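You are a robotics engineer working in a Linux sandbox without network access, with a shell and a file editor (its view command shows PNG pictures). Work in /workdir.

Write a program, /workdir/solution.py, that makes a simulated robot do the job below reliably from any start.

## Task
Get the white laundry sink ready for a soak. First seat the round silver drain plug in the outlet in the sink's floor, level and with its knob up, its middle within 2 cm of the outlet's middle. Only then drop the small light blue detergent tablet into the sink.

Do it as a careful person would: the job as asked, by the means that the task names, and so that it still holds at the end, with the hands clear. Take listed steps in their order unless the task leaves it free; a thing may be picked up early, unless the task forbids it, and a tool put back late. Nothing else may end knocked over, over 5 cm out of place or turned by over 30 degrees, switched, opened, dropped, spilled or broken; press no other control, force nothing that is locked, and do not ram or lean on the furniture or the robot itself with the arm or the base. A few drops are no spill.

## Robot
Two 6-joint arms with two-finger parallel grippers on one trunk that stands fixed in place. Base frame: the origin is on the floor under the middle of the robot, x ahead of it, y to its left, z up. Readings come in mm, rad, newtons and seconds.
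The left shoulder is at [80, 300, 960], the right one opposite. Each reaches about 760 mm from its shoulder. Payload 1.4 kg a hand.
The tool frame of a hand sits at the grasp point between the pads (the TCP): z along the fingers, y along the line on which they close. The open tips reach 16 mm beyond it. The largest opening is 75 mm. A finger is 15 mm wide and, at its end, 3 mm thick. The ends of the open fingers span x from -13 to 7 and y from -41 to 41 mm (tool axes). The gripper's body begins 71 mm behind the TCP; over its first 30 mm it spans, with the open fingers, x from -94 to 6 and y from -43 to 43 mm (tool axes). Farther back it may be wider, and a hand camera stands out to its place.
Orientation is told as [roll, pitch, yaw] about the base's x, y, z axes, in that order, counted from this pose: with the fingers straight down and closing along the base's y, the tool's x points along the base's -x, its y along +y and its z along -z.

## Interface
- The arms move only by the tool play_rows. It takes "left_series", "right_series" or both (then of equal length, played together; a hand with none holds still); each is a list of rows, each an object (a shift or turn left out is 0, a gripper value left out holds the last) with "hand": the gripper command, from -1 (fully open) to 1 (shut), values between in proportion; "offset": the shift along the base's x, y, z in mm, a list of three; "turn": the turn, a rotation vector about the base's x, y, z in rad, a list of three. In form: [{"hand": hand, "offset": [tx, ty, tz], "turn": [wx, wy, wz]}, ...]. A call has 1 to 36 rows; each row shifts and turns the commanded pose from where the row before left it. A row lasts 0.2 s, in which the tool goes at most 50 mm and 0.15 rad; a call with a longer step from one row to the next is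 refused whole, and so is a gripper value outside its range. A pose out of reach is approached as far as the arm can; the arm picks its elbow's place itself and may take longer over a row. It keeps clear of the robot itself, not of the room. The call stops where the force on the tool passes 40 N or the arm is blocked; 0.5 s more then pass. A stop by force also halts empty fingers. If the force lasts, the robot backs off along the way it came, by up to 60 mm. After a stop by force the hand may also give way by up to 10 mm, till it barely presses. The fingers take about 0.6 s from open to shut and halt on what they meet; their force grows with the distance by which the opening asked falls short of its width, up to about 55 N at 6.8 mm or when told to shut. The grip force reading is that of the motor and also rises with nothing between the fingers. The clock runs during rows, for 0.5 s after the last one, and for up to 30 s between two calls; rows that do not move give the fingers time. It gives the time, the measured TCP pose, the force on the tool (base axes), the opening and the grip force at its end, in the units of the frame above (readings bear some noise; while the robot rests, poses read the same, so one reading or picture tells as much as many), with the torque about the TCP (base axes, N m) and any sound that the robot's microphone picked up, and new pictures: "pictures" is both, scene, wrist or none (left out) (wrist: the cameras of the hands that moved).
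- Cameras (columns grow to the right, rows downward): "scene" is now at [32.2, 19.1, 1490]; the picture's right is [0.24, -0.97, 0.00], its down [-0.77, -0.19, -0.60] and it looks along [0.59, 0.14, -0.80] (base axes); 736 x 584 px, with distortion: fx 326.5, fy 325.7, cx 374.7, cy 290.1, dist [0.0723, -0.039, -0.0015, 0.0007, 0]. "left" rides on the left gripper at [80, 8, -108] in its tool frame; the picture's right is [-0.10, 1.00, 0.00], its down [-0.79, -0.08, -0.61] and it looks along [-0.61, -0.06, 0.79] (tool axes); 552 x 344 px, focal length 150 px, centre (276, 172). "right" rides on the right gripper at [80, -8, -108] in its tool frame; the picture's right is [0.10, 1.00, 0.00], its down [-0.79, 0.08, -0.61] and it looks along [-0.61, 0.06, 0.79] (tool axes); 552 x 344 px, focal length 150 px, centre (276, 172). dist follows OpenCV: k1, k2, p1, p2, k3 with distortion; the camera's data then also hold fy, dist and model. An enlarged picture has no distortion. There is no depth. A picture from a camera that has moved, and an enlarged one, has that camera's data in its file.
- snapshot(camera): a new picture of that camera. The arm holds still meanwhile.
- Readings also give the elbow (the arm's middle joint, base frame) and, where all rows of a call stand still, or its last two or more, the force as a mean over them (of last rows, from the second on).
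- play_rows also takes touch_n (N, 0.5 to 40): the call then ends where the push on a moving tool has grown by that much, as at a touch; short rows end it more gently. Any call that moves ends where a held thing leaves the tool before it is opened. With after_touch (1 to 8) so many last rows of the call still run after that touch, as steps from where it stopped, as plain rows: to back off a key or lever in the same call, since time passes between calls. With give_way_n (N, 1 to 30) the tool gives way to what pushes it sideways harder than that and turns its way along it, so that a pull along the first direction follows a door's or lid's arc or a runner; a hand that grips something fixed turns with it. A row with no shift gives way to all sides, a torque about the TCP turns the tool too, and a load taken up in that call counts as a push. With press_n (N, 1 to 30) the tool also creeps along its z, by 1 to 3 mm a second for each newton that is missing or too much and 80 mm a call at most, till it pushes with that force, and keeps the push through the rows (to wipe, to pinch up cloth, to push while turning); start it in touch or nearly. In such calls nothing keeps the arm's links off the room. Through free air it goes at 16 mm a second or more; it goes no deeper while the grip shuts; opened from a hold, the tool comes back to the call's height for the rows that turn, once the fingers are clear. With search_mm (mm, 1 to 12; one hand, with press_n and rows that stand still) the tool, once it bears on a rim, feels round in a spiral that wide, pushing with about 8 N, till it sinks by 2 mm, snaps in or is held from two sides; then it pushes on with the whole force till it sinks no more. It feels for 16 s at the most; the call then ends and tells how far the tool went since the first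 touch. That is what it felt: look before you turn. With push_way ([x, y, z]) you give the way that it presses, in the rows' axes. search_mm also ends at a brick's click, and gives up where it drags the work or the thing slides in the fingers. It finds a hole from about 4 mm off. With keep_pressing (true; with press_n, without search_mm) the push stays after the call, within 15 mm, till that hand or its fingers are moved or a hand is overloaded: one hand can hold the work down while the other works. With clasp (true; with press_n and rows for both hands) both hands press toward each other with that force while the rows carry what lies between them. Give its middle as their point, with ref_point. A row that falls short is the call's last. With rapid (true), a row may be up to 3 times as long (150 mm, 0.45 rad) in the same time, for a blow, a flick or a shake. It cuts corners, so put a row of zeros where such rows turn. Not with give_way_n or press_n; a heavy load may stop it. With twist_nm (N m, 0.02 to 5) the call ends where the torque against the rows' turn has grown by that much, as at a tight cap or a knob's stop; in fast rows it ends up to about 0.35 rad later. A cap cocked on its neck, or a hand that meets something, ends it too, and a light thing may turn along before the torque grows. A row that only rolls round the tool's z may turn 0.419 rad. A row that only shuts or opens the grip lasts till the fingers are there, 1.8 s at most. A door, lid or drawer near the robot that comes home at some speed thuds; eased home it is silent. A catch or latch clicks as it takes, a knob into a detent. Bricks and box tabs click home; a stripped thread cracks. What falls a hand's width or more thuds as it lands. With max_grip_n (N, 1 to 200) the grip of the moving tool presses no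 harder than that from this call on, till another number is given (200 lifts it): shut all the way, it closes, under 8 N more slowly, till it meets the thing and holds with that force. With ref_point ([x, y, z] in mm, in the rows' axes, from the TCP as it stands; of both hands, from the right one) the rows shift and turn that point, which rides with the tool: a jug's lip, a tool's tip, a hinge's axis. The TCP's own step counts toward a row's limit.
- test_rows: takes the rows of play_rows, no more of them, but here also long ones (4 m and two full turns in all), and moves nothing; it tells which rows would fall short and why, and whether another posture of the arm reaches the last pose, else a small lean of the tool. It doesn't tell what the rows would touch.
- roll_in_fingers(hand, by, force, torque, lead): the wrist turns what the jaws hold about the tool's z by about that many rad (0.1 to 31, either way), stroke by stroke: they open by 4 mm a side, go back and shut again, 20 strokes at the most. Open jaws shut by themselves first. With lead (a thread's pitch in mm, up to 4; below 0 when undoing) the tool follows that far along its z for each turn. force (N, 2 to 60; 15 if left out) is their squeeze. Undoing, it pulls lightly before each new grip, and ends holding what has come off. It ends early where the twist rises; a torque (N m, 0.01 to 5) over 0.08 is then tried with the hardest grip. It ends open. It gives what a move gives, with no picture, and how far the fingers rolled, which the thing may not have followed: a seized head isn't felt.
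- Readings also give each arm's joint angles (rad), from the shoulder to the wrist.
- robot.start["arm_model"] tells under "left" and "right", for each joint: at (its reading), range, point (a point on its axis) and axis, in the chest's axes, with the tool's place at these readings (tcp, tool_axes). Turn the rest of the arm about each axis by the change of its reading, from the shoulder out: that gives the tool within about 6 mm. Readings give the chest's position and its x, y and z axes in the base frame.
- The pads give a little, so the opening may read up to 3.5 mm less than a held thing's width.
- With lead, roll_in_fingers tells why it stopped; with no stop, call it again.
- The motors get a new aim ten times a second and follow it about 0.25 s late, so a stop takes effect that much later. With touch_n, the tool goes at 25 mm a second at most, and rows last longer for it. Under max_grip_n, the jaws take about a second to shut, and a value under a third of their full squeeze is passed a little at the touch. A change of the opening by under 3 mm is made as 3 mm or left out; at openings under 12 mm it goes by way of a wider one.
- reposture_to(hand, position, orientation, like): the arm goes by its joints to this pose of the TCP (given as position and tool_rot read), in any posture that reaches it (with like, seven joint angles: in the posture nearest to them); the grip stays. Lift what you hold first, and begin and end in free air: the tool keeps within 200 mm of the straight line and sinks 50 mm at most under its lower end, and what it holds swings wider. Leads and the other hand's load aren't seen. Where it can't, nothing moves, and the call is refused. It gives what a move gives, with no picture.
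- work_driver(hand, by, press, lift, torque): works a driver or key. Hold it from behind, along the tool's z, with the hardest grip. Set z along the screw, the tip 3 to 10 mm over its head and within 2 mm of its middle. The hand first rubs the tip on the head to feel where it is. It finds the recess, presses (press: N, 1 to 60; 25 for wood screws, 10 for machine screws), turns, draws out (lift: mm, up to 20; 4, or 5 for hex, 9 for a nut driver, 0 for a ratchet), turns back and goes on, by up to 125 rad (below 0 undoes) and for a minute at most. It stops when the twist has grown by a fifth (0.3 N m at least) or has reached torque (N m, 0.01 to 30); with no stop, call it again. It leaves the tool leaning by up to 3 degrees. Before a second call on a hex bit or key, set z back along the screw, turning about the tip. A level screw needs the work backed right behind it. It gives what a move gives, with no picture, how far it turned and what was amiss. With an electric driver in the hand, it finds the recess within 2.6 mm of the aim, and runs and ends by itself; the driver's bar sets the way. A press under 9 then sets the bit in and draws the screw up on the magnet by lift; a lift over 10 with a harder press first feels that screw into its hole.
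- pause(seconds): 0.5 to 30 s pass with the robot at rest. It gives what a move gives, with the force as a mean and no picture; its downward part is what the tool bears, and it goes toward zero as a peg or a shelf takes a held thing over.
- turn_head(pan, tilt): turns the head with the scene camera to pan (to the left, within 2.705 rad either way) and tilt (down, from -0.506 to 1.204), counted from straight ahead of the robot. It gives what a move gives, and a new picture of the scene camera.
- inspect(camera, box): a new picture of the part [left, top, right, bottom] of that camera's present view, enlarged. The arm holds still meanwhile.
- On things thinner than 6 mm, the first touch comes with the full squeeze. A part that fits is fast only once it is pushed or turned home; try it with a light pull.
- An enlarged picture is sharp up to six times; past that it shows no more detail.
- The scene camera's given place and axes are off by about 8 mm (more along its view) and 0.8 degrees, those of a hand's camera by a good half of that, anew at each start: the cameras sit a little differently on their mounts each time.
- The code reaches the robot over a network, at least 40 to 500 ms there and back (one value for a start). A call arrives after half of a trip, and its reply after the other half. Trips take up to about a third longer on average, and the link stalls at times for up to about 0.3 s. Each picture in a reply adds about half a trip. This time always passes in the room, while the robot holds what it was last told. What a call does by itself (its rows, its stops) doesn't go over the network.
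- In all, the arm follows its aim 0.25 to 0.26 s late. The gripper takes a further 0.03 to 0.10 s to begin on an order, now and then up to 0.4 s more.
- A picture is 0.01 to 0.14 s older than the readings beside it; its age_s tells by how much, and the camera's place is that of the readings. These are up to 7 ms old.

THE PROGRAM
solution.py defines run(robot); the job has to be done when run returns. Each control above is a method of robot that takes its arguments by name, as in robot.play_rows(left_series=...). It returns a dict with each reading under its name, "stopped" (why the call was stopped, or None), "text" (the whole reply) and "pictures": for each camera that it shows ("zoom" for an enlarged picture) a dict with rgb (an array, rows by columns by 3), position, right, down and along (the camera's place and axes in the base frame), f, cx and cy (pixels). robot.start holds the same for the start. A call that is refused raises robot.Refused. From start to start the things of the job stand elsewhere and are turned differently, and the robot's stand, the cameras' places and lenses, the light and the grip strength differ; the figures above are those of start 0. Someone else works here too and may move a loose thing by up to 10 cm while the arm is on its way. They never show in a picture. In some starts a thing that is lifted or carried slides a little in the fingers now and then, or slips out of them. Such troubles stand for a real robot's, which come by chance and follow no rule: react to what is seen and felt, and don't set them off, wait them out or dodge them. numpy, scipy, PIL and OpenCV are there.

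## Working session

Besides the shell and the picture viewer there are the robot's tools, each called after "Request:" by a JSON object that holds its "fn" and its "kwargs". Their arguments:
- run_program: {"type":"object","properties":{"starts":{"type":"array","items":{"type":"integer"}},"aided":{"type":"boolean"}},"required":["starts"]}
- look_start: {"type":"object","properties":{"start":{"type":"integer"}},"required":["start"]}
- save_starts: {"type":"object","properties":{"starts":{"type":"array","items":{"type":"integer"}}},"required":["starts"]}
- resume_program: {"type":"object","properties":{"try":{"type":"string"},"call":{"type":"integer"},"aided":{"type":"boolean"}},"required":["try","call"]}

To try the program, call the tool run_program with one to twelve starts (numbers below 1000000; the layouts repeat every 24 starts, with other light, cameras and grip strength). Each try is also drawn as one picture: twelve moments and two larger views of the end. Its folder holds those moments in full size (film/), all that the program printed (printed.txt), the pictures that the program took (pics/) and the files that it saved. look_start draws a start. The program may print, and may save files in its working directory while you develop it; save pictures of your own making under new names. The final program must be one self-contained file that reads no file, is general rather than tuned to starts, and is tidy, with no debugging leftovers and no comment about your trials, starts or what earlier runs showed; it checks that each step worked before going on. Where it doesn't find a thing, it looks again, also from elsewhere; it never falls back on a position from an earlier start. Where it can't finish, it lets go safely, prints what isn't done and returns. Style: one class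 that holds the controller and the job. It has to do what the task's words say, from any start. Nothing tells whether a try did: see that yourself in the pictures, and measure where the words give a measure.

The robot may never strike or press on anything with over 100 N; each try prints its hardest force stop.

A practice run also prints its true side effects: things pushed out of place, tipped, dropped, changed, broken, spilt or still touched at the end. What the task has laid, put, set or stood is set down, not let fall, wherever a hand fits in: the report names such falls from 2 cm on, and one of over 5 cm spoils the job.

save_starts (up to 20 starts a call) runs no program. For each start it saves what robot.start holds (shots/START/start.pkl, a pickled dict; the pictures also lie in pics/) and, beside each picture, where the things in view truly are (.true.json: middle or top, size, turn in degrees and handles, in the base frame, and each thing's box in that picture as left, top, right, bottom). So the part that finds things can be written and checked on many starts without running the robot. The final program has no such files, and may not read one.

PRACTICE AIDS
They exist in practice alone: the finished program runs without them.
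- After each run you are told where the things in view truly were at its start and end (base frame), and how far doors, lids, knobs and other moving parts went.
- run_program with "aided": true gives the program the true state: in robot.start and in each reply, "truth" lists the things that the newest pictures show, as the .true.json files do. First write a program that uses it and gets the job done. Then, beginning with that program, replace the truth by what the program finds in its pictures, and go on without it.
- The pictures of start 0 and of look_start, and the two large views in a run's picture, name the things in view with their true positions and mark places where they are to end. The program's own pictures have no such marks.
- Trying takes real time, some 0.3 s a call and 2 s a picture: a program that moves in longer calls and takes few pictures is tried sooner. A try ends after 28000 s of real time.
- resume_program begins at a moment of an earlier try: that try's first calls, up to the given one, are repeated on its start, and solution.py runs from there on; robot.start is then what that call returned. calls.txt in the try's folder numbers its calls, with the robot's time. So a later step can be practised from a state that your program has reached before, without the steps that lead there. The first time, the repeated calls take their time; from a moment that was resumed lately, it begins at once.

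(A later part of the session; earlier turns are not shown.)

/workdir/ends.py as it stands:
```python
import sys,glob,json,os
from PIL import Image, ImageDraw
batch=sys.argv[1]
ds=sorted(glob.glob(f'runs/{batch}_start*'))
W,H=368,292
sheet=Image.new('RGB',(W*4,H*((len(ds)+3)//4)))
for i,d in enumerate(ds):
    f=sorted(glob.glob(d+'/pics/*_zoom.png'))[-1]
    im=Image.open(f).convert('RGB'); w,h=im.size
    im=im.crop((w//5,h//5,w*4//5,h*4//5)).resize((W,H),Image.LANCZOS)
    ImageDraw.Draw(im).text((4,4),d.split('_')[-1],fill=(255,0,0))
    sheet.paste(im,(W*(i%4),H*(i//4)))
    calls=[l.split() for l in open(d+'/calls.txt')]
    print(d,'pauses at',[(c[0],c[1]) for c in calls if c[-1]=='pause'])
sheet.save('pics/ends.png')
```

View /workdir/pics/ends.png

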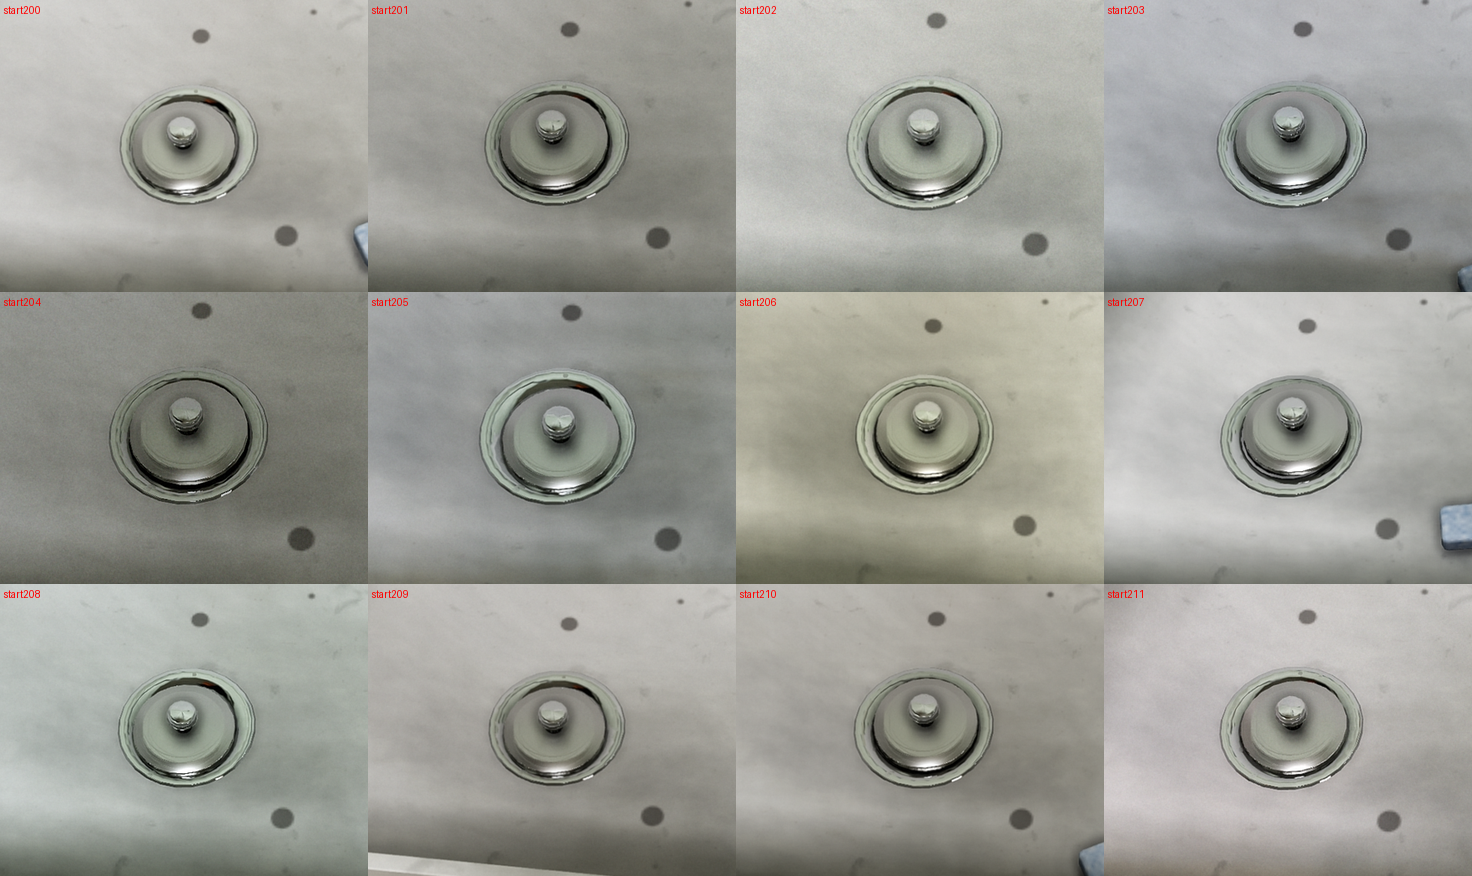

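Request:
{"fn": "run_program", "kwargs": {"starts": [212,213,214,215,216,217,218,219,220,221,222,223]}}

```text
start 212: the program ran to its end; ended at 125 s after 63 calls; force stops 0; side effects: none; picture: runs/020_start212/film.png
truly, at the start (base frame, mm): plug middle [519.0, 132.0, 563.0], turned -6.0 degrees; laundry sink plug hole top [625.0, 100.0, 550.0], turned -90.0 degrees; detergent tablet middle [606.0, -300.0, 868.0], turned -138.0 degrees; laundry sink inside top [595.0, 100.0, 550.0], turned -90.0 degrees; pink tower drawer middle [647.0, -430.0, 729.0], slid to 0.0 (shut 0.0, open 281.0); bath soap box middle [610.0, -560.0, 875.0], turned -90.0 degrees; bath soap box middle [662.0, -331.0, 681.0], turned -91.0 degrees; lantern switch middle [755.0, -360.0, 889.0], turned to -0.0 degrees (shut 0.0, open 50.0); bath soap box middle [662.0, -524.0, 681.0], turned -91.0 degrees; emergency lantern middle [810.0, -360.0, 980.0], turned -90.0 degrees; bath soap box middle [794.0, -333.0, 681.0], turned -89.0 degrees
truly, at the end (base frame, mm): plug middle [625.0, 101.0, 565.0], turned 6.0 degrees; laundry sink plug hole top [625.0, 100.0, 550.0], turned -90.0 degrees; detergent tablet middle [590.0, -31.0, 558.0], turned -148.0 degrees; laundry sink inside top [595.0, 100.0, 550.0], turned -90.0 degrees; bath soap box middle [610.0, -560.0, 875.0], turned -90.0 degrees; pink tower drawer middle [647.0, -430.0, 729.0], slid to 0.0 (shut 0.0, open 281.0); bath soap box middle [662.0, -331.0, 681.0], turned -91.0 degrees; lantern switch middle [755.0, -360.0, 889.0], turned to -0.0 degrees (shut 0.0, open 50.0); bath soap box middle [728.0, -331.0, 681.0], turned -88.0 degrees; emergency lantern middle [810.0, -360.0, 980.0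], turned -90.0 degrees
truly, parts that move: pink tower drawer slides from 0 (shut) to 281 (open) mm: 0 at the start, 0 to 0 on the way, 0 at the end; lantern switch turns from 0 (shut) to 50 (open) degrees: -0 at the start, -0 to -0 on the way, -0 at the end; hot tap turns from 0 (shut) to 85 (open) degrees: 0 at the start, 0 to 0 on the way, 0 at the end; tap spout turns from 0 (shut) to 60 (open) degrees: 0 at the start, 0 to 0 on the way, 0 at the end; cold tap turns from 0 (shut) to 85 (open) degrees: 0 at the start, 0 to 0 on the way, 0 at the end; green tower drawer slides from 0 (shut) to 281 (open) mm: 0 at the start, 0 to 0 on the way, 0 at the end
The plug is seated and the tablet lies in the sink.

start 213: the program ran to its end; ended at 148 s after 80 calls; force stops 0; side effects: none; picture: runs/020_start213/film.png
truly, at the start (base frame, mm): plug middle [536.0, 72.0, 563.0], turned -172.0 degrees; laundry sink plug hole top [575.0, 150.0, 550.0], turned -90.0 degrees; detergent tablet middle [654.0, -298.0, 868.0], turned 35.0 degrees; laundry sink inside top [545.0, 150.0, 550.0], turned -90.0 degrees; pink tower drawer middle [597.0, -380.0, 729.0], slid to 0.0 (shut 0.0, open 281.0); bath soap box middle [631.0, -450.0, 875.0], turned -90.0 degrees; bath soap box middle [612.0, -281.0, 681.0], turned -91.0 degrees; bath soap box middle [610.0, -378.0, 681.0], turned -88.0 degrees; lantern switch middle [705.0, -310.0, 889.0], turned to -0.0 degrees (shut 0.0, open 50.0); bath soap box middle [678.0, -281.0, 681.0], turned -88.0 degrees; bath soap box middle [676.0, -377.0, 681.0], turned -90.0 degrees; emergency lantern middle [760.0, -310.0, 980.0], turned -90.0 degrees; green tower drawer middle [597.0, -380.0, 521.0],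 slid to 0.0 (shut 0.0, open 281.0)
truly, at the end (base frame, mm): plug middle [571.0, 147.0, 564.0], turned -164.0 degrees; laundry sink plug hole top [575.0, 150.0, 550.0], turned -90.0 degrees; detergent tablet middle [545.0, 22.0, 558.0], turned 14.0 degrees; laundry sink inside top [545.0, 150.0, 550.0], turned -90.0 degrees; bath soap box middle [631.0, -450.0, 875.0], turned -90.0 degrees; pink tower drawer middle [597.0, -380.0, 729.0], slid to 0.0 (shut 0.0, open 281.0); lantern switch middle [705.0, -310.0, 889.0], turned to -0.0 degrees (shut 0.0, open 50.0); bath soap box middle [612.0, -281.0, 681.0], turned -91.0 degrees; bath soap box middle [610.0, -378.0, 681.0], turned -88.0 degrees; emergency lantern middle [760.0, -310.0, 980.0], turned -90.0 degrees; bath soap box middle [612.0, -474.0, 681.0], turned -91.0 degrees; tap spout middle [769.0, 150.0, 1130.0], turned to 0.0 degrees (shut 0.0, open 60.0)
truly, parts that move: pink tower drawer slides from 0 (shut) to 281 (open) mm: 0 at the start, 0 to 0 on the way, 0 at the end; lantern switch turns from 0 (shut) to 50 (open) degrees: -0 at the start, -0 to -0 on the way, -0 at the end; green tower drawer slides from 0 (shut) to 281 (open) mm: 0 at the start, 0 to 0 on the way, 0 at the end; hot tap turns from 0 (shut) to 85 (open) degrees: 0 at the start, 0 to 0 on the way, 0 at the end; tap spout turns from 0 (shut) to 60 (open) degrees: 0 at the start, 0 to 0 on the way, 0 at the end; cold tap turns from 0 (shut) to 85 (open) degrees: 0 at the start, 0 to 0 on the way, 0 at the end
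The plug is seated and the tablet lies in the sink.

start 214: the program ran to its end; ended at 106 s after 59 calls; force stops 0; side effects: none; picture: runs/020_start214/film.png
truly, at the start (base frame, mm): plug middle [405.0, -61.0, 563.0], turned 5.0 degrees; laundry sink plug hole top [575.0, 150.0, 550.0], turned -90.0 degrees; detergent tablet middle [532.0, -232.0, 868.0], turned 83.0 degrees; laundry sink inside top [545.0, 150.0, 550.0], turned -90.0 degrees; bath soap box middle [560.0, -504.0, 875.0], turned -90.0 degrees; pink tower drawer middle [597.0, -380.0, 729.0], slid to 0.0 (shut 0.0, open 281.0); bath soap box middle [612.0, -281.0, 681.0], turned -91.0 degrees; bath soap box middle [610.0, -378.0, 681.0], turned -88.0 degrees; lantern switch middle [705.0, -310.0, 889.0], turned to -0.0 degrees (shut 0.0, open 50.0); bath soap box middle [678.0, -281.0, 681.0], turned -88.0 degrees; bath soap box middle [676.0, -377.0, 681.0], turned -90.0 degrees; emergency lantern middle [760.0, -310.0, 980.0], turned -90.0 degrees; green tower drawer middle [597.0, -380.0, 521.0], slid to 0.0 (shut 0.0, open 281.0)
truly, at the end (base frame, mm): plug middle [571.0, 151.0, 564.0], turned 28.0 degrees; laundry sink plug hole top [575.0, 150.0, 550.0], turned -90.0 degrees; detergent tablet middle [509.0, -9.0, 558.0], turned 92.0 degrees; laundry sink inside top [545.0, 150.0, 550.0], turned -90.0 degrees; bath soap box middle [560.0, -504.0, 875.0], turned -90.0 degrees; pink tower drawer middle [597.0, -380.0, 729.0], slid to 0.0 (shut 0.0, open 281.0); lantern switch middle [705.0, -310.0, 889.0], turned to -0.0 degrees (shut 0.0, open 50.0); bath soap box middle [612.0, -281.0, 681.0], turned -91.0 degrees; bath soap box middle [610.0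, -378.0, 681.0], turned -88.0 degrees; emergency lantern middle [760.0, -310.0, 980.0], turned -90.0 degrees; bath soap box middle [612.0, -474.0, 681.0], turned -91.0 degrees; tap spout middle [769.0, 150.0, 1130.0], turned to 0.0 degrees (shut 0.0, open 60.0)
truly, parts that move: pink tower drawer slides from 0 (shut) to 281 (open) mm: 0 at the start, 0 to 0 on the way, 0 at the end; lantern switch turns from 0 (shut) to 50 (open) degrees: -0 at the start, -0 to -0 on the way, -0 at the end; green tower drawer slides from 0 (shut) to 281 (open) mm: 0 at the start, 0 to 0 on the way, 0 at the end; hot tap turns from 0 (shut) to 85 (open) degrees: 0 at the start, 0 to 0 on the way, 0 at the end; tap spout turns from 0 (shut) to 60 (open) degrees: 0 at the start, 0 to 0 on the way, 0 at the end; cold tap turns from 0 (shut) to 85 (open) degrees: 0 at the start, 0 to 0 on the way, 0 at the end
The plug is seated and the tablet lies in the sink.

start 215: the program ran to its end; ended at 141 s after 67 calls; force stops 0; side effects: none; picture: runs/020_start215/film.png
truly, at the start (base frame, mm): plug middle [553.0, 156.0, 563.0], turned 76.0 degrees; laundry sink plug hole top [625.0, 200.0, 550.0], turned -90.0 degrees; detergent tablet middle [601.0, -258.0, 868.0], turned -135.0 degrees; laundry sink inside top [595.0, 200.0, 550.0], turned -90.0 degrees; bath soap box middle [610.0, -368.0, 875.0], turned -90.0 degrees; pink tower drawer middle [647.0, -330.0, 729.0], slid to 0.0 (shut 0.0, open 281.0); bath soap box middle [660.0, -328.0, 681.0], turned -88.0 degrees; bath soap box middle [662.0, -231.0, 681.0], turned -91.0 degrees; lantern switch middle [755.0, -260.0, 889.0], turned to -0.0 degrees (shut 0.0, open 50.0); emergency lantern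 middle [810.0, -260.0, 980.0], turned -90.0 degrees; green tower drawer middle [647.0, -330.0, 521.0], slid to 0.0 (shut 0.0, open 281.0); bath soap box middle [793.0, -327.0, 681.0], turned -88.0 degrees; bath soap box middle [794.0, -233.0, 681.0], turned -89.0 degrees
truly, at the end (base frame, mm): plug middle [624.0, 199.0, 564.0], turned 79.0 degrees; laundry sink plug hole top [625.0, 200.0, 550.0], turned -90.0 degrees; detergent tablet middle [525.0, 73.0, 558.0], turned -66.0 degrees; laundry sink inside top [595.0, 200.0, 550.0], turned -90.0 degrees; bath soap box middle [610.0, -368.0, 875.0], turned -90.0 degrees; pink tower drawer middle [647.0, -330.0, 729.0], slid to 0.0 (shut 0.0, open 281.0); lantern switch middle [755.0, -260.0, 889.0], turned to -0.0 degrees (shut 0.0, open 50.0); bath soap box middle [662.0, -231.0, 681.0], turned -91.0 degrees; bath soap box middle [660.0, -328.0, 681.0], turned -88.0 degrees; emergency lantern middle [810.0, -260.0, 980.0], turned -90.0 degrees; bath soap box middle [728.0, -231.0, 681.0], turned -88.0 degrees; bath soap box middle [726.0, -327.0, 681.0], turned -90.0 degrees
truly, parts that move: pink tower drawer slides from 0 (shut) to 281 (open) mm: 0 at the start, 0 to 0 on the way, 0 at the end; lantern switch turns from 0 (shut) to 50 (open) degrees: -0 at the start, -0 to -0 on the way, -0 at the end; green tower drawer slides from 0 (shut) to 281 (open) mm: 0 at the start, 0 to 0 on the way, 0 at the end; hot tap turns from 0 (shut) to 85 (open) degrees: 0 at the start, 0 to 0 on the way, 0 at the end; tap spout turns from 0 (shut) to 60 (open) degrees: 0 at the start, 0 to 0 on the way, 0 at the end; cold tap turns from 0 (shut) to 85 (open) degrees: 0 at the start, 0 to 0 on the way, 0 at the end
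The plug is seated and the tablet lies in the sink.

start 216: the program ran to its end; ended at 151 s after 77 calls; force stops 0; side effects: none; picture: runs/020_start216/film.png
truly, at the start (base frame, mm): plug middle [463.0, 156.0, 563.0], turned 155.0 degrees; laundry sink plug hole top [575.0, 200.0, 550.0], turned -90.0 degrees; detergent tablet middle [581.0, -209.0, 868.0], turned 44.0 degrees; laundry sink inside top [545.0, 200.0, 550.0], turned -90.0 degrees; bath soap box middle [560.0, -453.0, 875.0], turned -90.0 degrees; pink tower drawer middle [597.0, -330.0, 729.0], slid to 0.0 (shut 0.0, open 281.0); bath soap box middle [610.0, -328.0, 681.0], turned -88.0 degrees; bath soap box middle [612.0, -231.0, 681.0], turned -91.0 degrees; lantern switch middle [705.0, -260.0, 889.0], turned to -0.0 degrees (shut 0.0, open 50.0); bath soap box middle [676.0, -327.0, 681.0], turned -90.0 degrees; bath soap box middle [678.0, -231.0, 681.0], turned -88.0 degrees; bath soap box middle [676.0, -424.0, 681.0], turned -93.0 degrees; emergency lantern middle [760.0, -260.0, 980.0], turned -90.0 degrees; green tower drawer middle [597.0, -330.0, 521.0], slid to 0.0 (shut 0.0, open 281.0); emergency lantern cord middle [833.0, -396.0, 928.0]
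truly, at the end (base frame, mm): plug middle [571.0, 198.0, 564.0], turned 147.0 degrees; laundry sink plug hole top [575.0, 200.0, 550.0], turned -90.0 degrees; detergent tablet middle [511.0, 69.0, 558.0], turned 107.0 degrees; laundry sink inside top [545.0, 200.0, 550.0], turned -90.0 degrees; bath soap box middle [560.0, -453.0, 875.0], turned -90.0 degrees; pink tower drawer middle [597.0, -330.0, 729.0], slid to 0.0 (shut 0.0, open 281.0); lantern switch middle [705.0, -260.0, 889.0], turned to -0.0 degrees (shut 0.0, open 50.0); bath soap box middle [610.0, -328.0, 681.0], turned -88.0 degrees; bath soap box middle [612.0, -231.0, 681.0], turned -91.0 degrees; bath soap box middle [612.0, -424.0, 681.0], turned -91.0 degrees; emergency lantern middle [760.0, -260.0, 980.0], turned -90.0 degrees; tap spout middle [769.0, 200.0, 1130.0], turned to 0.0 degrees (shut 0.0, open 60.0); hot tap middle [847.0, 264.0, 931.0], turned to 0.0 degrees (shut 0.0, open 85.0)
truly, parts that move: pink tower drawer slides from 0 (shut) to 281 (open) mm: 0 at the start, 0 to 0 on the way, 0 at the end; lantern switch turns from 0 (shut) to 50 (open) degrees: -0 at the start, -0 to -0 on the way, -0 at the end; green tower drawer slides from 0 (shut) to 281 (open) mm: 0 at the start, 0 to 0 on the way, 0 at the end; tap spout turns from 0 (shut) to 60 (open) degrees: 0 at the start, 0 to 0 on the way, 0 at the end; hot tap turns from 0 (shut) to 85 (open) degrees: 0 at the start, 0 to 0 on the way, 0 at the end; cold tap turns from 0 (shut) to 85 (open) degrees: 0 at the start, 0 to 0 on the way, 0 at the end
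The plug is seated and the tablet lies in the sink.

start 217: the program ran to its end; ended at 135 s after 71 calls; force stops 0; side effects: none; picture: runs/020_start217/film.png
truly, at the start (base frame, mm): plug middle [461.0, 137.0, 563.0], turned -103.0 degrees; laundry sink plug hole top [575.0, 150.0, 550.0], turned -90.0 degrees; detergent tablet middle [641.0, -362.0, 868.0], turned 175.0 degrees; laundry sink inside top [545.0, 150.0, 550.0], turned -90.0 degrees; bath soap box middle [599.0, -450.0, 875.0], turned -90.0 degrees; pink tower drawer middle [597.0, -380.0, 729.0], slid to 0.0 (shut 0.0, open 281.0); bath soap box middle [612.0, -281.0, 681.0], turned -91.0 degrees; bath soap box middle [610.0, -378.0, 681.0], turned -88.0 degrees; lantern switch middle [705.0, -310.0, 889.0], turned to -0.0 degrees (shut 0.0, open 50.0); bath soap box middle [678.0, -281.0, 681.0], turned -88.0 degrees; bath soap box middle [676.0, -377.0, 681.0], turned -90.0 degrees; emergency lantern middle [760.0, -310.0, 980.0], turned -90.0 degrees; green tower drawer middle [597.0, -380.0, 521.0], slid to 0.0 (shut 0.0, open 281.0)
truly, at the end (base frame, mm): plug middle [575.0, 150.0, 565.0], turned -103.0 degrees; laundry sink plug hole top [575.0, 150.0, 550.0], turned -90.0 degrees; detergent tablet middle [505.0, -3.0, 558.0], turned 168.0 degrees; laundry sink inside top [545.0, 150.0, 550.0], turned -90.0 degrees; bath soap box middle [599.0, -450.0, 875.0], turned -90.0 degrees; pink tower drawer middle [597.0, -380.0, 729.0], slid to 0.0 (shut 0.0, open 281.0); lantern switch middle [705.0, -310.0, 889.0], turned to -0.0 degrees (shut 0.0, open 50.0); bath soap box middle [612.0, -281.0, 681.0], turned -91.0 degrees; bath soap box middle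 [610.0, -378.0, 681.0], turned -88.0 degrees; emergency lantern middle [760.0, -310.0, 980.0], turned -90.0 degrees; bath soap box middle [612.0, -474.0, 681.0], turned -91.0 degrees; tap spout middle [769.0, 150.0, 1130.0], turned to 0.0 degrees (shut 0.0, open 60.0)
truly, parts that move: pink tower drawer slides from 0 (shut) to 281 (open) mm: 0 at the start, 0 to 0 on the way, 0 at the end; lantern switch turns from 0 (shut) to 50 (open) degrees: -0 at the start, -0 to -0 on the way, -0 at the end; green tower drawer slides from 0 (shut) to 281 (open) mm: 0 at the start, 0 to 0 on the way, 0 at the end; hot tap turns from 0 (shut) to 85 (open) degrees: 0 at the start, 0 to 0 on the way, 0 at the end; tap spout turns from 0 (shut) to 60 (open) degrees: 0 at the start, 0 to 0 on the way, 0 at the end; cold tap turns from 0 (shut) to 85 (open) degrees: 0 at the start, 0 to 0 on the way, 0 at the end
The plug is seated and the tablet lies in the sink.

start 218: the program ran to its end; ended at 125 s after 67 calls; force stops 0; side effects: none; picture: runs/020_start218/film.png
truly, at the start (base frame, mm): plug middle [586.0, 107.0, 563.0], turned -3.0 degrees; laundry sink plug hole top [575.0, 150.0, 550.0], turned -90.0 degrees; detergent tablet middle [638.0, -259.0, 868.0], turned -98.0 degrees; laundry sink inside top [545.0, 150.0, 550.0], turned -90.0 degrees; bath soap box middle [560.0, -502.0, 875.0], turned -90.0 degrees; pink tower drawer middle [597.0, -380.0, 729.0], slid to 0.0 (shut 0.0, open 281.0); bath soap box middle [612.0, -281.0, 681.0], turned -91.0 degrees; bath soap box middle [610.0, -378.0, 681.0], turned -88.0 degrees; lantern switch middle [705.0, -310.0, 889.0], turned to -0.0 degrees (shut 0.0, open 50.0); bath soap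 box middle [678.0, -281.0, 681.0], turned -88.0 degrees; bath soap box middle [676.0, -377.0, 681.0], turned -90.0 degrees; emergency lantern middle [760.0, -310.0, 980.0], turned -90.0 degrees; green tower drawer middle [597.0, -380.0, 521.0], slid to 0.0 (shut 0.0, open 281.0)
truly, at the end (base frame, mm): plug middle [575.0, 149.0, 565.0], turned 2.0 degrees; laundry sink plug hole top [575.0, 150.0, 550.0], turned -90.0 degrees; detergent tablet middle [513.0, -9.0, 558.0], turned -89.0 degrees; laundry sink inside top [545.0, 150.0, 550.0], turned -90.0 degrees; bath soap box middle [560.0, -502.0, 875.0], turned -90.0 degrees; pink tower drawer middle [597.0, -380.0, 729.0], slid to 0.0 (shut 0.0, open 281.0); lantern switch middle [705.0, -310.0, 889.0], turned to -0.0 degrees (shut 0.0, open 50.0); bath soap box middle [612.0, -281.0, 681.0], turned -91.0 degrees; bath soap box middle [610.0, -378.0, 681.0], turned -88.0 degrees; emergency lantern middle [760.0, -310.0, 980.0], turned -90.0 degrees; bath soap box middle [612.0, -474.0, 681.0], turned -91.0 degrees; tap spout middle [769.0, 150.0, 1130.0], turned to 0.0 degrees (shut 0.0, open 60.0)
truly, parts that move: pink tower drawer slides from 0 (shut) to 281 (open) mm: 0 at the start, 0 to 0 on the way, 0 at the end; lantern switch turns from 0 (shut) to 50 (open) degrees: -0 at the start, -0 to -0 on the way, -0 at the end; green tower drawer slides from 0 (shut) to 281 (open) mm: 0 at the start, 0 to 0 on the way, 0 at the end; hot tap turns from 0 (shut) to 85 (open) degrees: 0 at the start, 0 to 0 on the way, 0 at the end; tap spout turns from 0 (shut) to 60 (open) degrees: 0 at the start, 0 to 0 on the way, 0 at the end; cold tap turns from 0 (shut) to 85 (open) degrees: 0 at the start, 0 to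 0 on the way, 0 at the end
The plug is seated and the tablet lies in the sink.

start 219: the program ran to its end; ended at 102 s after 58 calls; force stops 0; side effects: none; picture: runs/020_start219/film.png
truly, at the start (base frame, mm): plug middle [671.0, 119.0, 563.0], turned -21.0 degrees; laundry sink plug hole top [625.0, 150.0, 550.0], turned -90.0 degrees; detergent tablet middle [618.0, -286.0, 868.0], turned -61.0 degrees; laundry sink inside top [595.0, 150.0, 550.0], turned -90.0 degrees; pink tower drawer middle [647.0, -380.0, 729.0], slid to 0.0 (shut 0.0, open 281.0); bath soap box middle [683.0, -450.0, 875.0], turned -90.0 degrees; bath soap box middle [662.0, -281.0, 681.0], turned -91.0 degrees; lantern switch middle [755.0, -310.0, 889.0], turned to -0.0 degrees (shut 0.0, open 50.0); emergency lantern middle [810.0, -310.0, 980.0], turned -90.0 degrees; bath soap box middle [794.0, -283.0, 681.0], turned -89.0 degrees; green tower drawer middle [647.0, -380.0, 521.0], slid to 0.0 (shut 0.0, open 281.0)
truly, at the end (base frame, mm): plug middle [628.0, 150.0, 565.0], turned -22.0 degrees; laundry sink plug hole top [625.0, 150.0, 550.0], turned -90.0 degrees; detergent tablet middle [535.0, 25.0, 558.0], turned -59.0 degrees; laundry sink inside top [595.0, 150.0, 550.0], turned -90.0 degrees; pink tower drawer middle [647.0, -380.0, 729.0], slid to 0.0 (shut 0.0, open 281.0); bath soap box middle [683.0, -450.0, 875.0], turned -90.0 degrees; lantern switch middle [755.0, -310.0, 889.0], turned to -0.0 degrees (shut 0.0, open 50.0); bath soap box middle [662.0, -281.0, 681.0], turned -91.0 degrees; bath soap box middle [660.0, -378.0, 681.0], turned -88.0 degrees; bath soap box middle [728.0, -281.0, 681.0], turned -88.0 degrees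; emergency lantern middle [810.0, -310.0, 980.0], turned -90.0 degrees; bath soap box middle [726.0, -377.0, 681.0], turned -90.0 degrees
truly, parts that move: pink tower drawer slides from 0 (shut) to 281 (open) mm: 0 at the start, 0 to 0 on the way, 0 at the end; lantern switch turns from 0 (shut) to 50 (open) degrees: -0 at the start, -0 to -0 on the way, -0 at the end; green tower drawer slides from 0 (shut) to 281 (open) mm: 0 at the start, 0 to 0 on the way, 0 at the end; hot tap turns from 0 (shut) to 85 (open) degrees: 0 at the start, 0 to 0 on the way, 0 at the end; tap spout turns from 0 (shut) to 60 (open) degrees: 0 at the start, 0 to 0 on the way, 0 at the end; cold tap turns from 0 (shut) to 85 (open) degrees: 0 at the start, 0 to 0 on the way, 0 at the end
The plug is seated and the tablet lies in the sink.

start 220: the program ran to its end; ended at 111 s after 70 calls; force stops 0; side effects: none; picture: runs/020_start220/film.png
truly, at the start (base frame, mm): plug middle [588.0, 73.0, 563.0], turned 66.0 degrees; laundry sink plug hole top [625.0, 150.0, 550.0], turned -90.0 degrees; detergent tablet middle [633.0, -241.0, 868.0], turned -25.0 degrees; laundry sink inside top [595.0, 150.0, 550.0], turned -90.0 degrees; pink tower drawer middle [647.0, -380.0, 729.0], slid to 0.0 (shut 0.0, open 281.0); bath soap box middle [610.0, -530.0, 875.0], turned -90.0 degrees; bath soap box middle [662.0, -281.0, 681.0], turned -91.0 degrees; lantern switch middle [755.0, -310.0, 889.0], turned to -0.0 degrees (shut 0.0, open 50.0); bath soap box middle [728.0, -281.0, 681.0], turned -88.0 degrees; bath soap box middle [726.0, -377.0, 681.0], turned -90.0 degrees; emergency lantern middle [810.0, -310.0, 980.0], turned -90.0 degrees; bath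 soap box middle [794.0, -283.0, 681.0], turned -89.0 degrees; green tower drawer middle [647.0, -380.0, 521.0], slid to 0.0 (shut 0.0, open 281.0)
truly, at the end (base frame, mm): 
truly, parts that move: pink tower drawer slides from 0 (shut) to 281 (open) mm: 0 at the start, 0 to 0 on the way, 0 at the end; lantern switch turns from 0 (shut) to 50 (open) degrees: -0 at the start, -0 to -0 on the way, -0 at the end; green tower drawer slides from 0 (shut) to 281 (open) mm: 0 at the start, 0 to 0 on the way, 0 at the end; hot tap turns from 0 (shut) to 85 (open) degrees: 0 at the start, 0 to 0 on the way, 0 at the end; tap spout turns from 0 (shut) to 60 (open) degrees: 0 at the start, 0 to 0 on the way, 0 at the end; cold tap turns from 0 (shut) to 85 (open) degrees: 0 at the start, 0 to 0 on the way, 0 at the end
The plug is seated and the tablet lies in the sink.

start 221: the program ran to its end; ended at 130 s after 67 calls; force stops 0; side effects: none; picture: runs/020_start221/film.png
truly, at the start (base frame, mm): plug middle [587.0, 104.0, 563.0], turned -28.0 degrees; laundry sink plug hole top [575.0, 150.0, 550.0], turned -90.0 degrees; detergent tablet middle [659.0, -224.0, 868.0], turned 64.0 degrees; laundry sink inside top [545.0, 150.0, 550.0], turned -90.0 degrees; bath soap box middle [594.0, -450.0, 875.0], turned -90.0 degrees; pink tower drawer middle [597.0, -380.0, 729.0], slid to 0.0 (shut 0.0, open 281.0); bath soap box middle [612.0, -281.0, 681.0], turned -91.0 degrees; bath soap box middle [610.0, -378.0, 681.0], turned -88.0 degrees; lantern switch middle [705.0, -310.0, 889.0], turned to -0.0 degrees (shut 0.0, open 50.0); bath soap box middle [678.0, -281.0, 681.0], turned -88.0 degrees; bath soap box middle [676.0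, -377.0, 681.0], turned -90.0 degrees; emergency lantern middle [760.0, -310.0, 980.0], turned -90.0 degrees; green tower drawer middle [597.0, -380.0, 521.0], slid to 0.0 (shut 0.0, open 281.0)
truly, at the end (base frame, mm): plug middle [573.0, 147.0, 565.0], turned -35.0 degrees; laundry sink plug hole top [575.0, 150.0, 550.0], turned -90.0 degrees; detergent tablet middle [513.0, -5.0, 558.0], turned 59.0 degrees; laundry sink inside top [545.0, 150.0, 550.0], turned -90.0 degrees; bath soap box middle [594.0, -450.0, 875.0], turned -90.0 degrees; pink tower drawer middle [597.0, -380.0, 729.0], slid to 0.0 (shut 0.0, open 281.0); lantern switch middle [705.0, -310.0, 889.0], turned to -0.0 degrees (shut 0.0, open 50.0); bath soap box middle [612.0, -281.0, 681.0], turned -91.0 degrees; bath soap box middle [610.0, -378.0, 681.0], turned -88.0 degrees; emergency lantern middle [760.0, -310.0, 980.0], turned -90.0 degrees; bath soap box middle [612.0, -474.0, 681.0], turned -91.0 degrees; tap spout middle [769.0, 150.0, 1130.0], turned to 0.0 degrees (shut 0.0, open 60.0)
truly, parts that move: pink tower drawer slides from 0 (shut) to 281 (open) mm: 0 at the start, 0 to 0 on the way, 0 at the end; lantern switch turns from 0 (shut) to 50 (open) degrees: -0 at the start, -0 to -0 on the way, -0 at the end; green tower drawer slides from 0 (shut) to 281 (open) mm: 0 at the start, 0 to 0 on the way, 0 at the end; tap spout turns from 0 (shut) to 60 (open) degrees: 0 at the start, 0 to 0 on the way, 0 at the end; hot tap turns from 0 (shut) to 85 (open) degrees: 0 at the start, 0 to 0 on the way, 0 at the end; cold tap turns from 0 (shut) to 85 (open) degrees: 0 at the start, 0 to 0 on the way, 0 at the end
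The plug is seated and the tablet lies in the sink.

start 222: the program ran to its end; ended at 166 s after 80 calls; force stops 0; side effects: none; picture: runs/020_start222/film.png
truly, at the start (base frame, mm): plug middle [406.0, 155.0, 563.0], turned 136.0 degrees; laundry sink plug hole top [575.0, 250.0, 550.0], turned -90.0 degrees; detergent tablet middle [557.0, -270.0, 868.0], turned 158.0 degrees; laundry sink inside top [545.0, 250.0, 550.0], turned -90.0 degrees; bath soap box middle [560.0, -418.0, 875.0], turned -90.0 degrees; pink tower drawer middle [597.0, -280.0, 729.0], slid to 0.0 (shut 0.0, open 281.0); bath soap box middle [610.0, -278.0, 681.0], turned -88.0 degrees; bath soap box middle [612.0, -374.0, 681.0], turned -91.0 degrees; bath soap box middle [612.0, -181.0, 681.0], turned -91.0 degrees; lantern switch middle [705.0, -210.0, 889.0], turned to -0.0 degrees (shut 0.0, open 50.0); bath soap box middle [676.0, -277.0, 681.0], turned -90.0 degrees; bath soap box middle [676.0, -374.0, 681.0], turned -93.0 degrees; bath soap box middle [678.0, -181.0, 681.0], turned -88.0 degrees; emergency lantern middle [760.0, -210.0, 980.0], turned -90.0 degrees; green tower drawer middle [597.0, -280.0, 521.0], slid to 0.0 (shut 0.0, open 281.0); emergency lantern cord middle [833.0, -346.0, 928.0]
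truly, at the end (base frame, mm): plug middle [570.0, 249.0, 564.0], turned 151.0 degrees; laundry sink plug hole top [575.0, 250.0, 550.0], turned -90.0 degrees; detergent tablet middle [510.0, 125.0, 568.0], turned 31.0 degrees; laundry sink inside top [545.0, 250.0, 550.0], turned -90.0 degrees; bath soap box middle [560.0, -418.0, 875.0], turned -90.0 degrees; pink tower drawer middle [597.0, -280.0, 729.0], slid to 0.0 (shut 0.0, open 281.0); lantern switch middle [705.0, -210.0, 889.0], turned to -0.0 degrees (shut 0.0, open 50.0); bath soap box middle [612.0, -181.0, 681.0], turned -91.0 degrees; bath soap box middle [610.0, -278.0, 681.0], turned -88.0 degrees; bath soap box middle [612.0, -374.0, 681.0], turned -91.0 degrees; emergency lantern middle [760.0, -210.0, 980.0], turned -90.0 degrees; tap spout middle [769.0, 250.0, 1130.0], turned to 0.0 degrees (shut 0.0, open 60.0); hot tap middle [847.0, 314.0, 931.0], turned to 0.0 degrees (shut 0.0, open 85.0)
truly, parts that move: pink tower drawer slides from 0 (shut) to 281 (open) mm: 0 at the start, 0 to 0 on the way, 0 at the end; lantern switch turns from 0 (shut) to 50 (open) degrees: -0 at the start, -0 to -0 on the way, -0 at the end; green tower drawer slides from 0 (shut) to 281 (open) mm: 0 at the start, 0 to 0 on the way, 0 at the end; hot tap turns from 0 (shut) to 85 (open) degrees: 0 at the start, 0 to 0 on the way, 0 at the end; tap spout turns from 0 (shut) to 60 (open) degrees: 0 at the start, 0 to 0 on the way, 0 at the end; cold tap turns from 0 (shut) to 85 (open) degrees: 0 at the start, 0 to 0 on the way, 0 at the end
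The plug is seated and the tablet lies in the sink.

start 223: the program ran to its end; ended at 101 s after 59 calls; force stops 0; side effects: none; picture: runs/020_start223/film.png
truly, at the start (base frame, mm): plug middle [590.0, 44.0, 563.0], turned 7.0 degrees; laundry sink plug hole top [575.0, 100.0, 550.0], turned -90.0 degrees; detergent tablet middle [589.0, -371.0, 868.0], turned -106.0 degrees; laundry sink inside top [545.0, 100.0, 550.0], turned -90.0 degrees; pink tower drawer middle [597.0, -430.0, 729.0], slid to 0.0 (shut 0.0, open 281.0); bath soap box middle [622.0, -500.0, 875.0], turned -90.0 degrees; lantern switch middle [705.0, -360.0, 889.0], turned to -0.0 degrees (shut 0.0, open 50.0); bath soap box middle [678.0, -331.0, 681.0], turned -88.0 degrees; bath soap box middle [676.0, -427.0, 681.0], turned -90.0 degrees; bath soap box middle [612.0, -524.0, 681.0], turned -91.0 degrees; emergency lantern middle [760.0, -360.0, 980.0], turned -90.0 degrees; green tower drawer middle [597.0, -430.0, 521.0], slid to 0.0 (shut 0.0, open 281.0)
truly, at the end (base frame, mm): plug middle [575.0, 100.0, 565.0], turned 10.0 degrees; laundry sink plug hole top [575.0, 100.0, 550.0], turned -90.0 degrees; detergent tablet middle [511.0, -55.0, 558.0], turned -105.0 degrees; laundry sink inside top [545.0, 100.0, 550.0], turned -90.0 degrees; bath soap box middle [622.0, -500.0, 875.0], turned -90.0 degrees; pink tower drawer middle [597.0, -430.0, 729.0], slid to 0.0 (shut 0.0, open 281.0); lantern switch middle [705.0, -360.0, 889.0], turned to -0.0 degrees (shut 0.0, open 50.0); bath soap box middle [612.0, -331.0, 681.0], turned -91.0 degrees; bath soap box middle [610.0, -428.0, 681.0], turned -88.0 degrees; emergency lantern middle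 [760.0, -360.0, 980.0], turned -90.0 degrees; bath soap box middle [612.0, -524.0, 681.0], turned -91.0 degrees
truly, parts that move: pink tower drawer slides from 0 (shut) to 281 (open) mm: 0 at the start, 0 to 0 on the way, 0 at the end; lantern switch turns from 0 (shut) to 50 (open) degrees: -0 at the start, -0 to -0 on the way, -0 at the end; green tower drawer slides from 0 (shut) to 281 (open) mm: 0 at the start, 0 to 0 on the way, 0 at the end; tap spout turns from 0 (shut) to 60 (open) degrees: 0 at the start, 0 to 0 on the way, 0 at the end; hot tap turns from 0 (shut) to 85 (open) degrees: 0 at the start, 0 to 0 on the way, 0 at the end; cold tap turns from 0 (shut) to 85 (open) degrees: 0 at the start, 0 to 0 on the way, 0 at the end
The plug is seated and the tablet lies in the sink.
```

```bash
cd /workdir && cat > around.py <<'E'
import sys,glob
from PIL import Image, ImageDraw
# contact sheet of every picture of a run
d=sys.argv[1]
fs=sorted(glob.glob(f'runs/{d}/pics/*_zoom.png'))
W,H=184,115
sheet=Image.new('RGB',(W*8,H*((len(fs)+7)//8)))
for i,f in enumerate(fs):
    im=Image.open(f).convert('RGB').resize((W,H),Image.LANCZOS)
    ImageDraw.Draw(im).text((2,2),f.split('/')[-1][:3],fill=(255,0,0))
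    sheet.paste(im,(W*(i%8),H*(i//8)))
sheet.save(f'pics/sheet_{d}.png')
print(d,' '.join(f"{c[0]}{c[-1][0] if c[-1]!='pause' else 'PAUSE'}" for c in (l.split() for l in open(f'runs/{d}/calls.txt'))))
E
for s in 201 202 205; do python around.py 019_start$s; done
```

```text
019_start201 1t 2i 3i 4p 5i 6i 7i 8i 9i 10p 11i 12i 13p 14i 15p 16i 17p 18i 19p 20p 21p 22p 23p 24p 25p 26p 27p 28p 29p 30i 31p 32i 33p 34i 35i 36i 37i 38p 39i 40i 41i 42p 43i 44i 45p 46i 47p 48i 49i 50i 51p 52i 53i 54i 55p 56i 57i 58p 59i 60p 61p 62p 63PAUSE 64p 65p 66p 67i 68i 69i 70p 71i 72i 73i 74p 75i 76i 77p 78i 79p 80p 81p 82p 83i 84p 85p 86p 87p 88p 89i 90p 91i
019_start202 1t 2i 3i 4p 5i 6i 7i 8i 9i 10p 11i 12i 13p 14i 15p 16i 17p 18i 19p 20p 21p 22p 23p 24p 25PAUSE 26p 27p 28p 29i 30i 31p 32p 33i 34i 35i 36i 37i 38p 39i 40i 41p 42i 43p 44i 45p 46p 47p 48p 49p 50p 51p 52p 53p 54p 55p 56p 57i 58p 59p 60i 61i 62p 63i 64p 65i 66p 67p 68p 69p 70p 71p 72p 73p 74p 75p 76p 77i 78p 79i 80p 81i 82i 83i 84p 85i 86i 87i 88p 89i 90p 91i 92p 93p 94p 95p 96i 97p 98p 99p 100p 101p 102i 103p 104i
019_start205 1t 2i 3i 4p 5i 6i 7i 8i 9i 10p 11i 12i 13p 14i 15p 16i 17p 18i 19i 20p 21i 22p 23i 24p 25p 26p 27p 28p 29PAUSE 30p 31p 32p 33i 34i 35p 36i 37p 38i 39p 40p 41p 42p 43p 44p 45p 46p 47p 48p 49p 50p 51i 52p 53i 54p 55i 56i 57i 58i 59p 60i 61i 62i 63p 64i 65i 66p 67i 68p 69p 70p 71p 72i 73p 74p 75p 76p 77p 78i 79p 80i
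```

View /workdir/runs/020_start220/film.png

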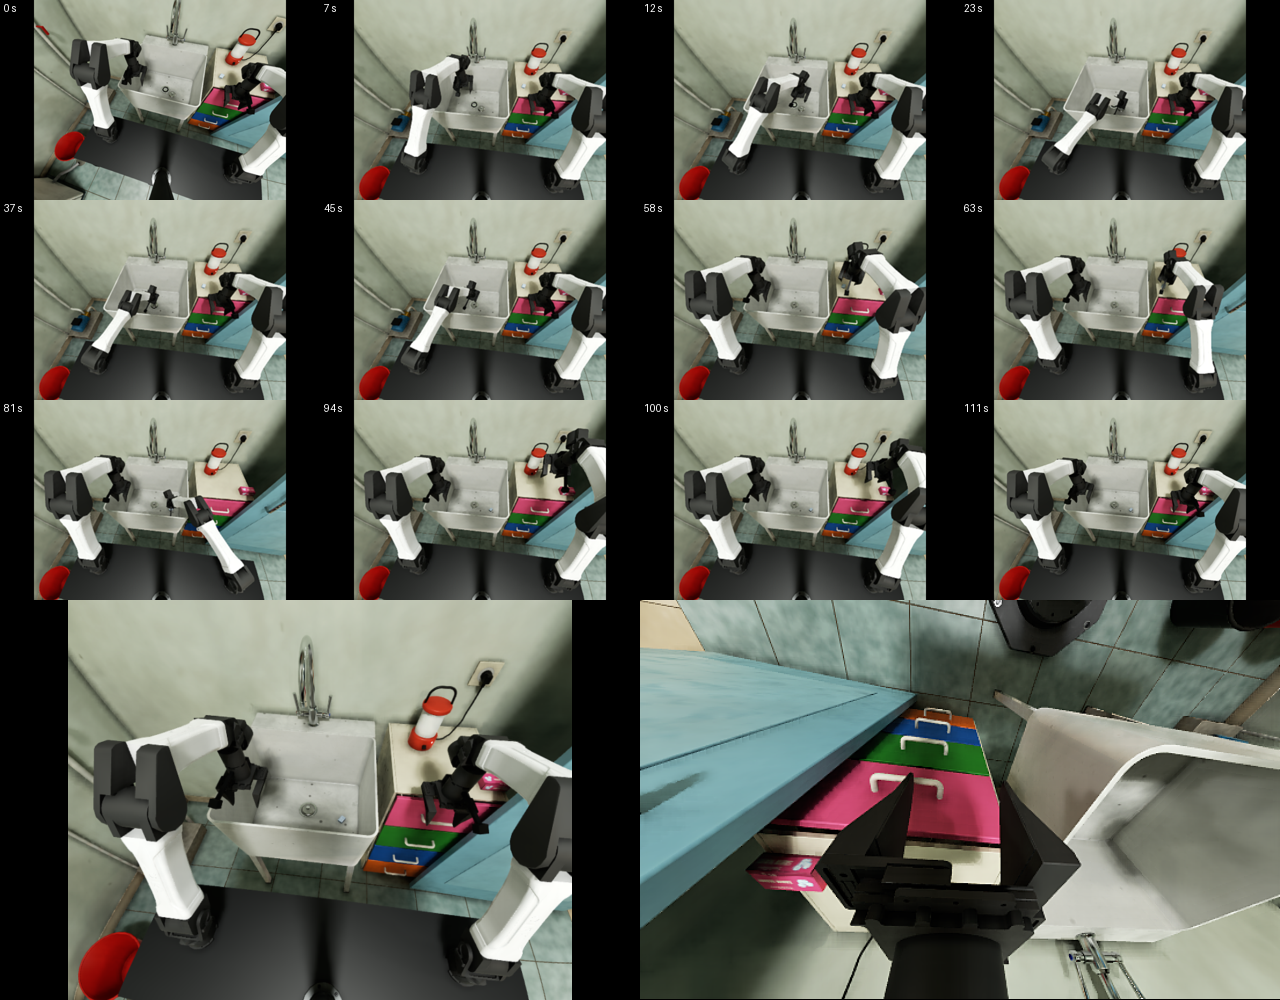

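```bash
cd /workdir && python ends.py 020; for s in 213 216 220 222; do python around.py 020_start$s; done; cat runs/020_start220/printed.txt; ls runs/020_start220/film
```

```text
runs/020_start212 pauses at []
runs/020_start213 pauses at [('24', '34.9')]
runs/020_start214 pauses at []
runs/020_start215 pauses at []
runs/020_start216 pauses at [('28', '48.3')]
runs/020_start217 pauses at []
runs/020_start218 pauses at []
runs/020_start219 pauses at []
runs/020_start220 pauses at [('53', '82.2')]
runs/020_start221 pauses at []
runs/020_start222 pauses at [('30', '58.5')]
runs/020_start223 pauses at []
020_start213 1t 2i 3i 4p 5i 6i 7i 8i 9i 10p 11i 12i 13p 14i 15p 16i 17p 18i 19p 20p 21p 22p 23p 24PAUSE 25p 26p 27p 28i 29i 30p 31i 32p 33i 34p 35i 36i 37p 38i 39p 40i 41p 42p 43p 44p 45p 46p 47p 48p 49p 50p 51p 52i 53p 54i 55p 56i 57i 58i 59i 60p 61i 62i 63i 64p 65i 66p 67i 68p 69p 70p 71p 72i 73p 74p 75p 76p 77p 78i 79p 80i
020_start216 1t 2i 3i 4p 5i 6i 7i 8i 9i 10p 11i 12i 13p 14i 15p 16i 17p 18i 19i 20p 21i 22p 23i 24p 25p 26p 27p 28PAUSE 29p 30p 31p 32i 33i 34p 35i 36p 37i 38p 39p 40p 41p 42p 43p 44p 45p 46p 47p 48p 49i 50p 51i 52p 53i 54i 55i 56i 57p 58i 59i 60i 61p 62i 63i 64p 65i 66p 67p 68p 69i 70p 71p 72p 73p 74p 75i 76p 77i
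020_start220 1t 2i 3i 4p 5i 6i 7i 8i 9i 10p 11i 12i 13p 14i 15p 16i 17p 18i 19p 20p 21p 22p 23p 24p 25p 26p 27p 28p 29p 30i 31p 32i 33p 34i 35i 36i 37i 38p 39i 40i 41i 42p 43i 44i 45p 46i 47p 48p 49p 50p 51i 52p 53PAUSE 54p 55p 56p 57i 58i 59p 60i 61i 62p 63i 64i 65p 66p 67i 68i 69p 70i
020_start222 1t 2i 3i 4p 5i 6i 7i 8i 9i 10p 11i 12i 13p 14i 15p 16i 17p 18i 19i 20p 21p 22i 23p 24i 25p 26p 27p 28p 29p 30PAUSE 31p 32p 33p 34i 35i 36p 37i 38p 39i 40p 41p 42p 43p 44p 45p 46p 47p 48p 49p 50p 51i 52p 53i 54p 55i 56i 57i 58i 59p 60i 61i 62i 63p 64i 65i 66p 67i 68p 69p 70p 71p 72i 73p 74p 75p 76p 77p 78i 79p 80i
The plug is seated and the tablet lies in the sink.
00_0s.png
01_7s.png
02_12s.png
03_23s.png
04_37s.png
05_45s.png
06_58s.png
07_63s.png
08_81s.png
09_94s.png
10_100s.png
11_111s.png
```

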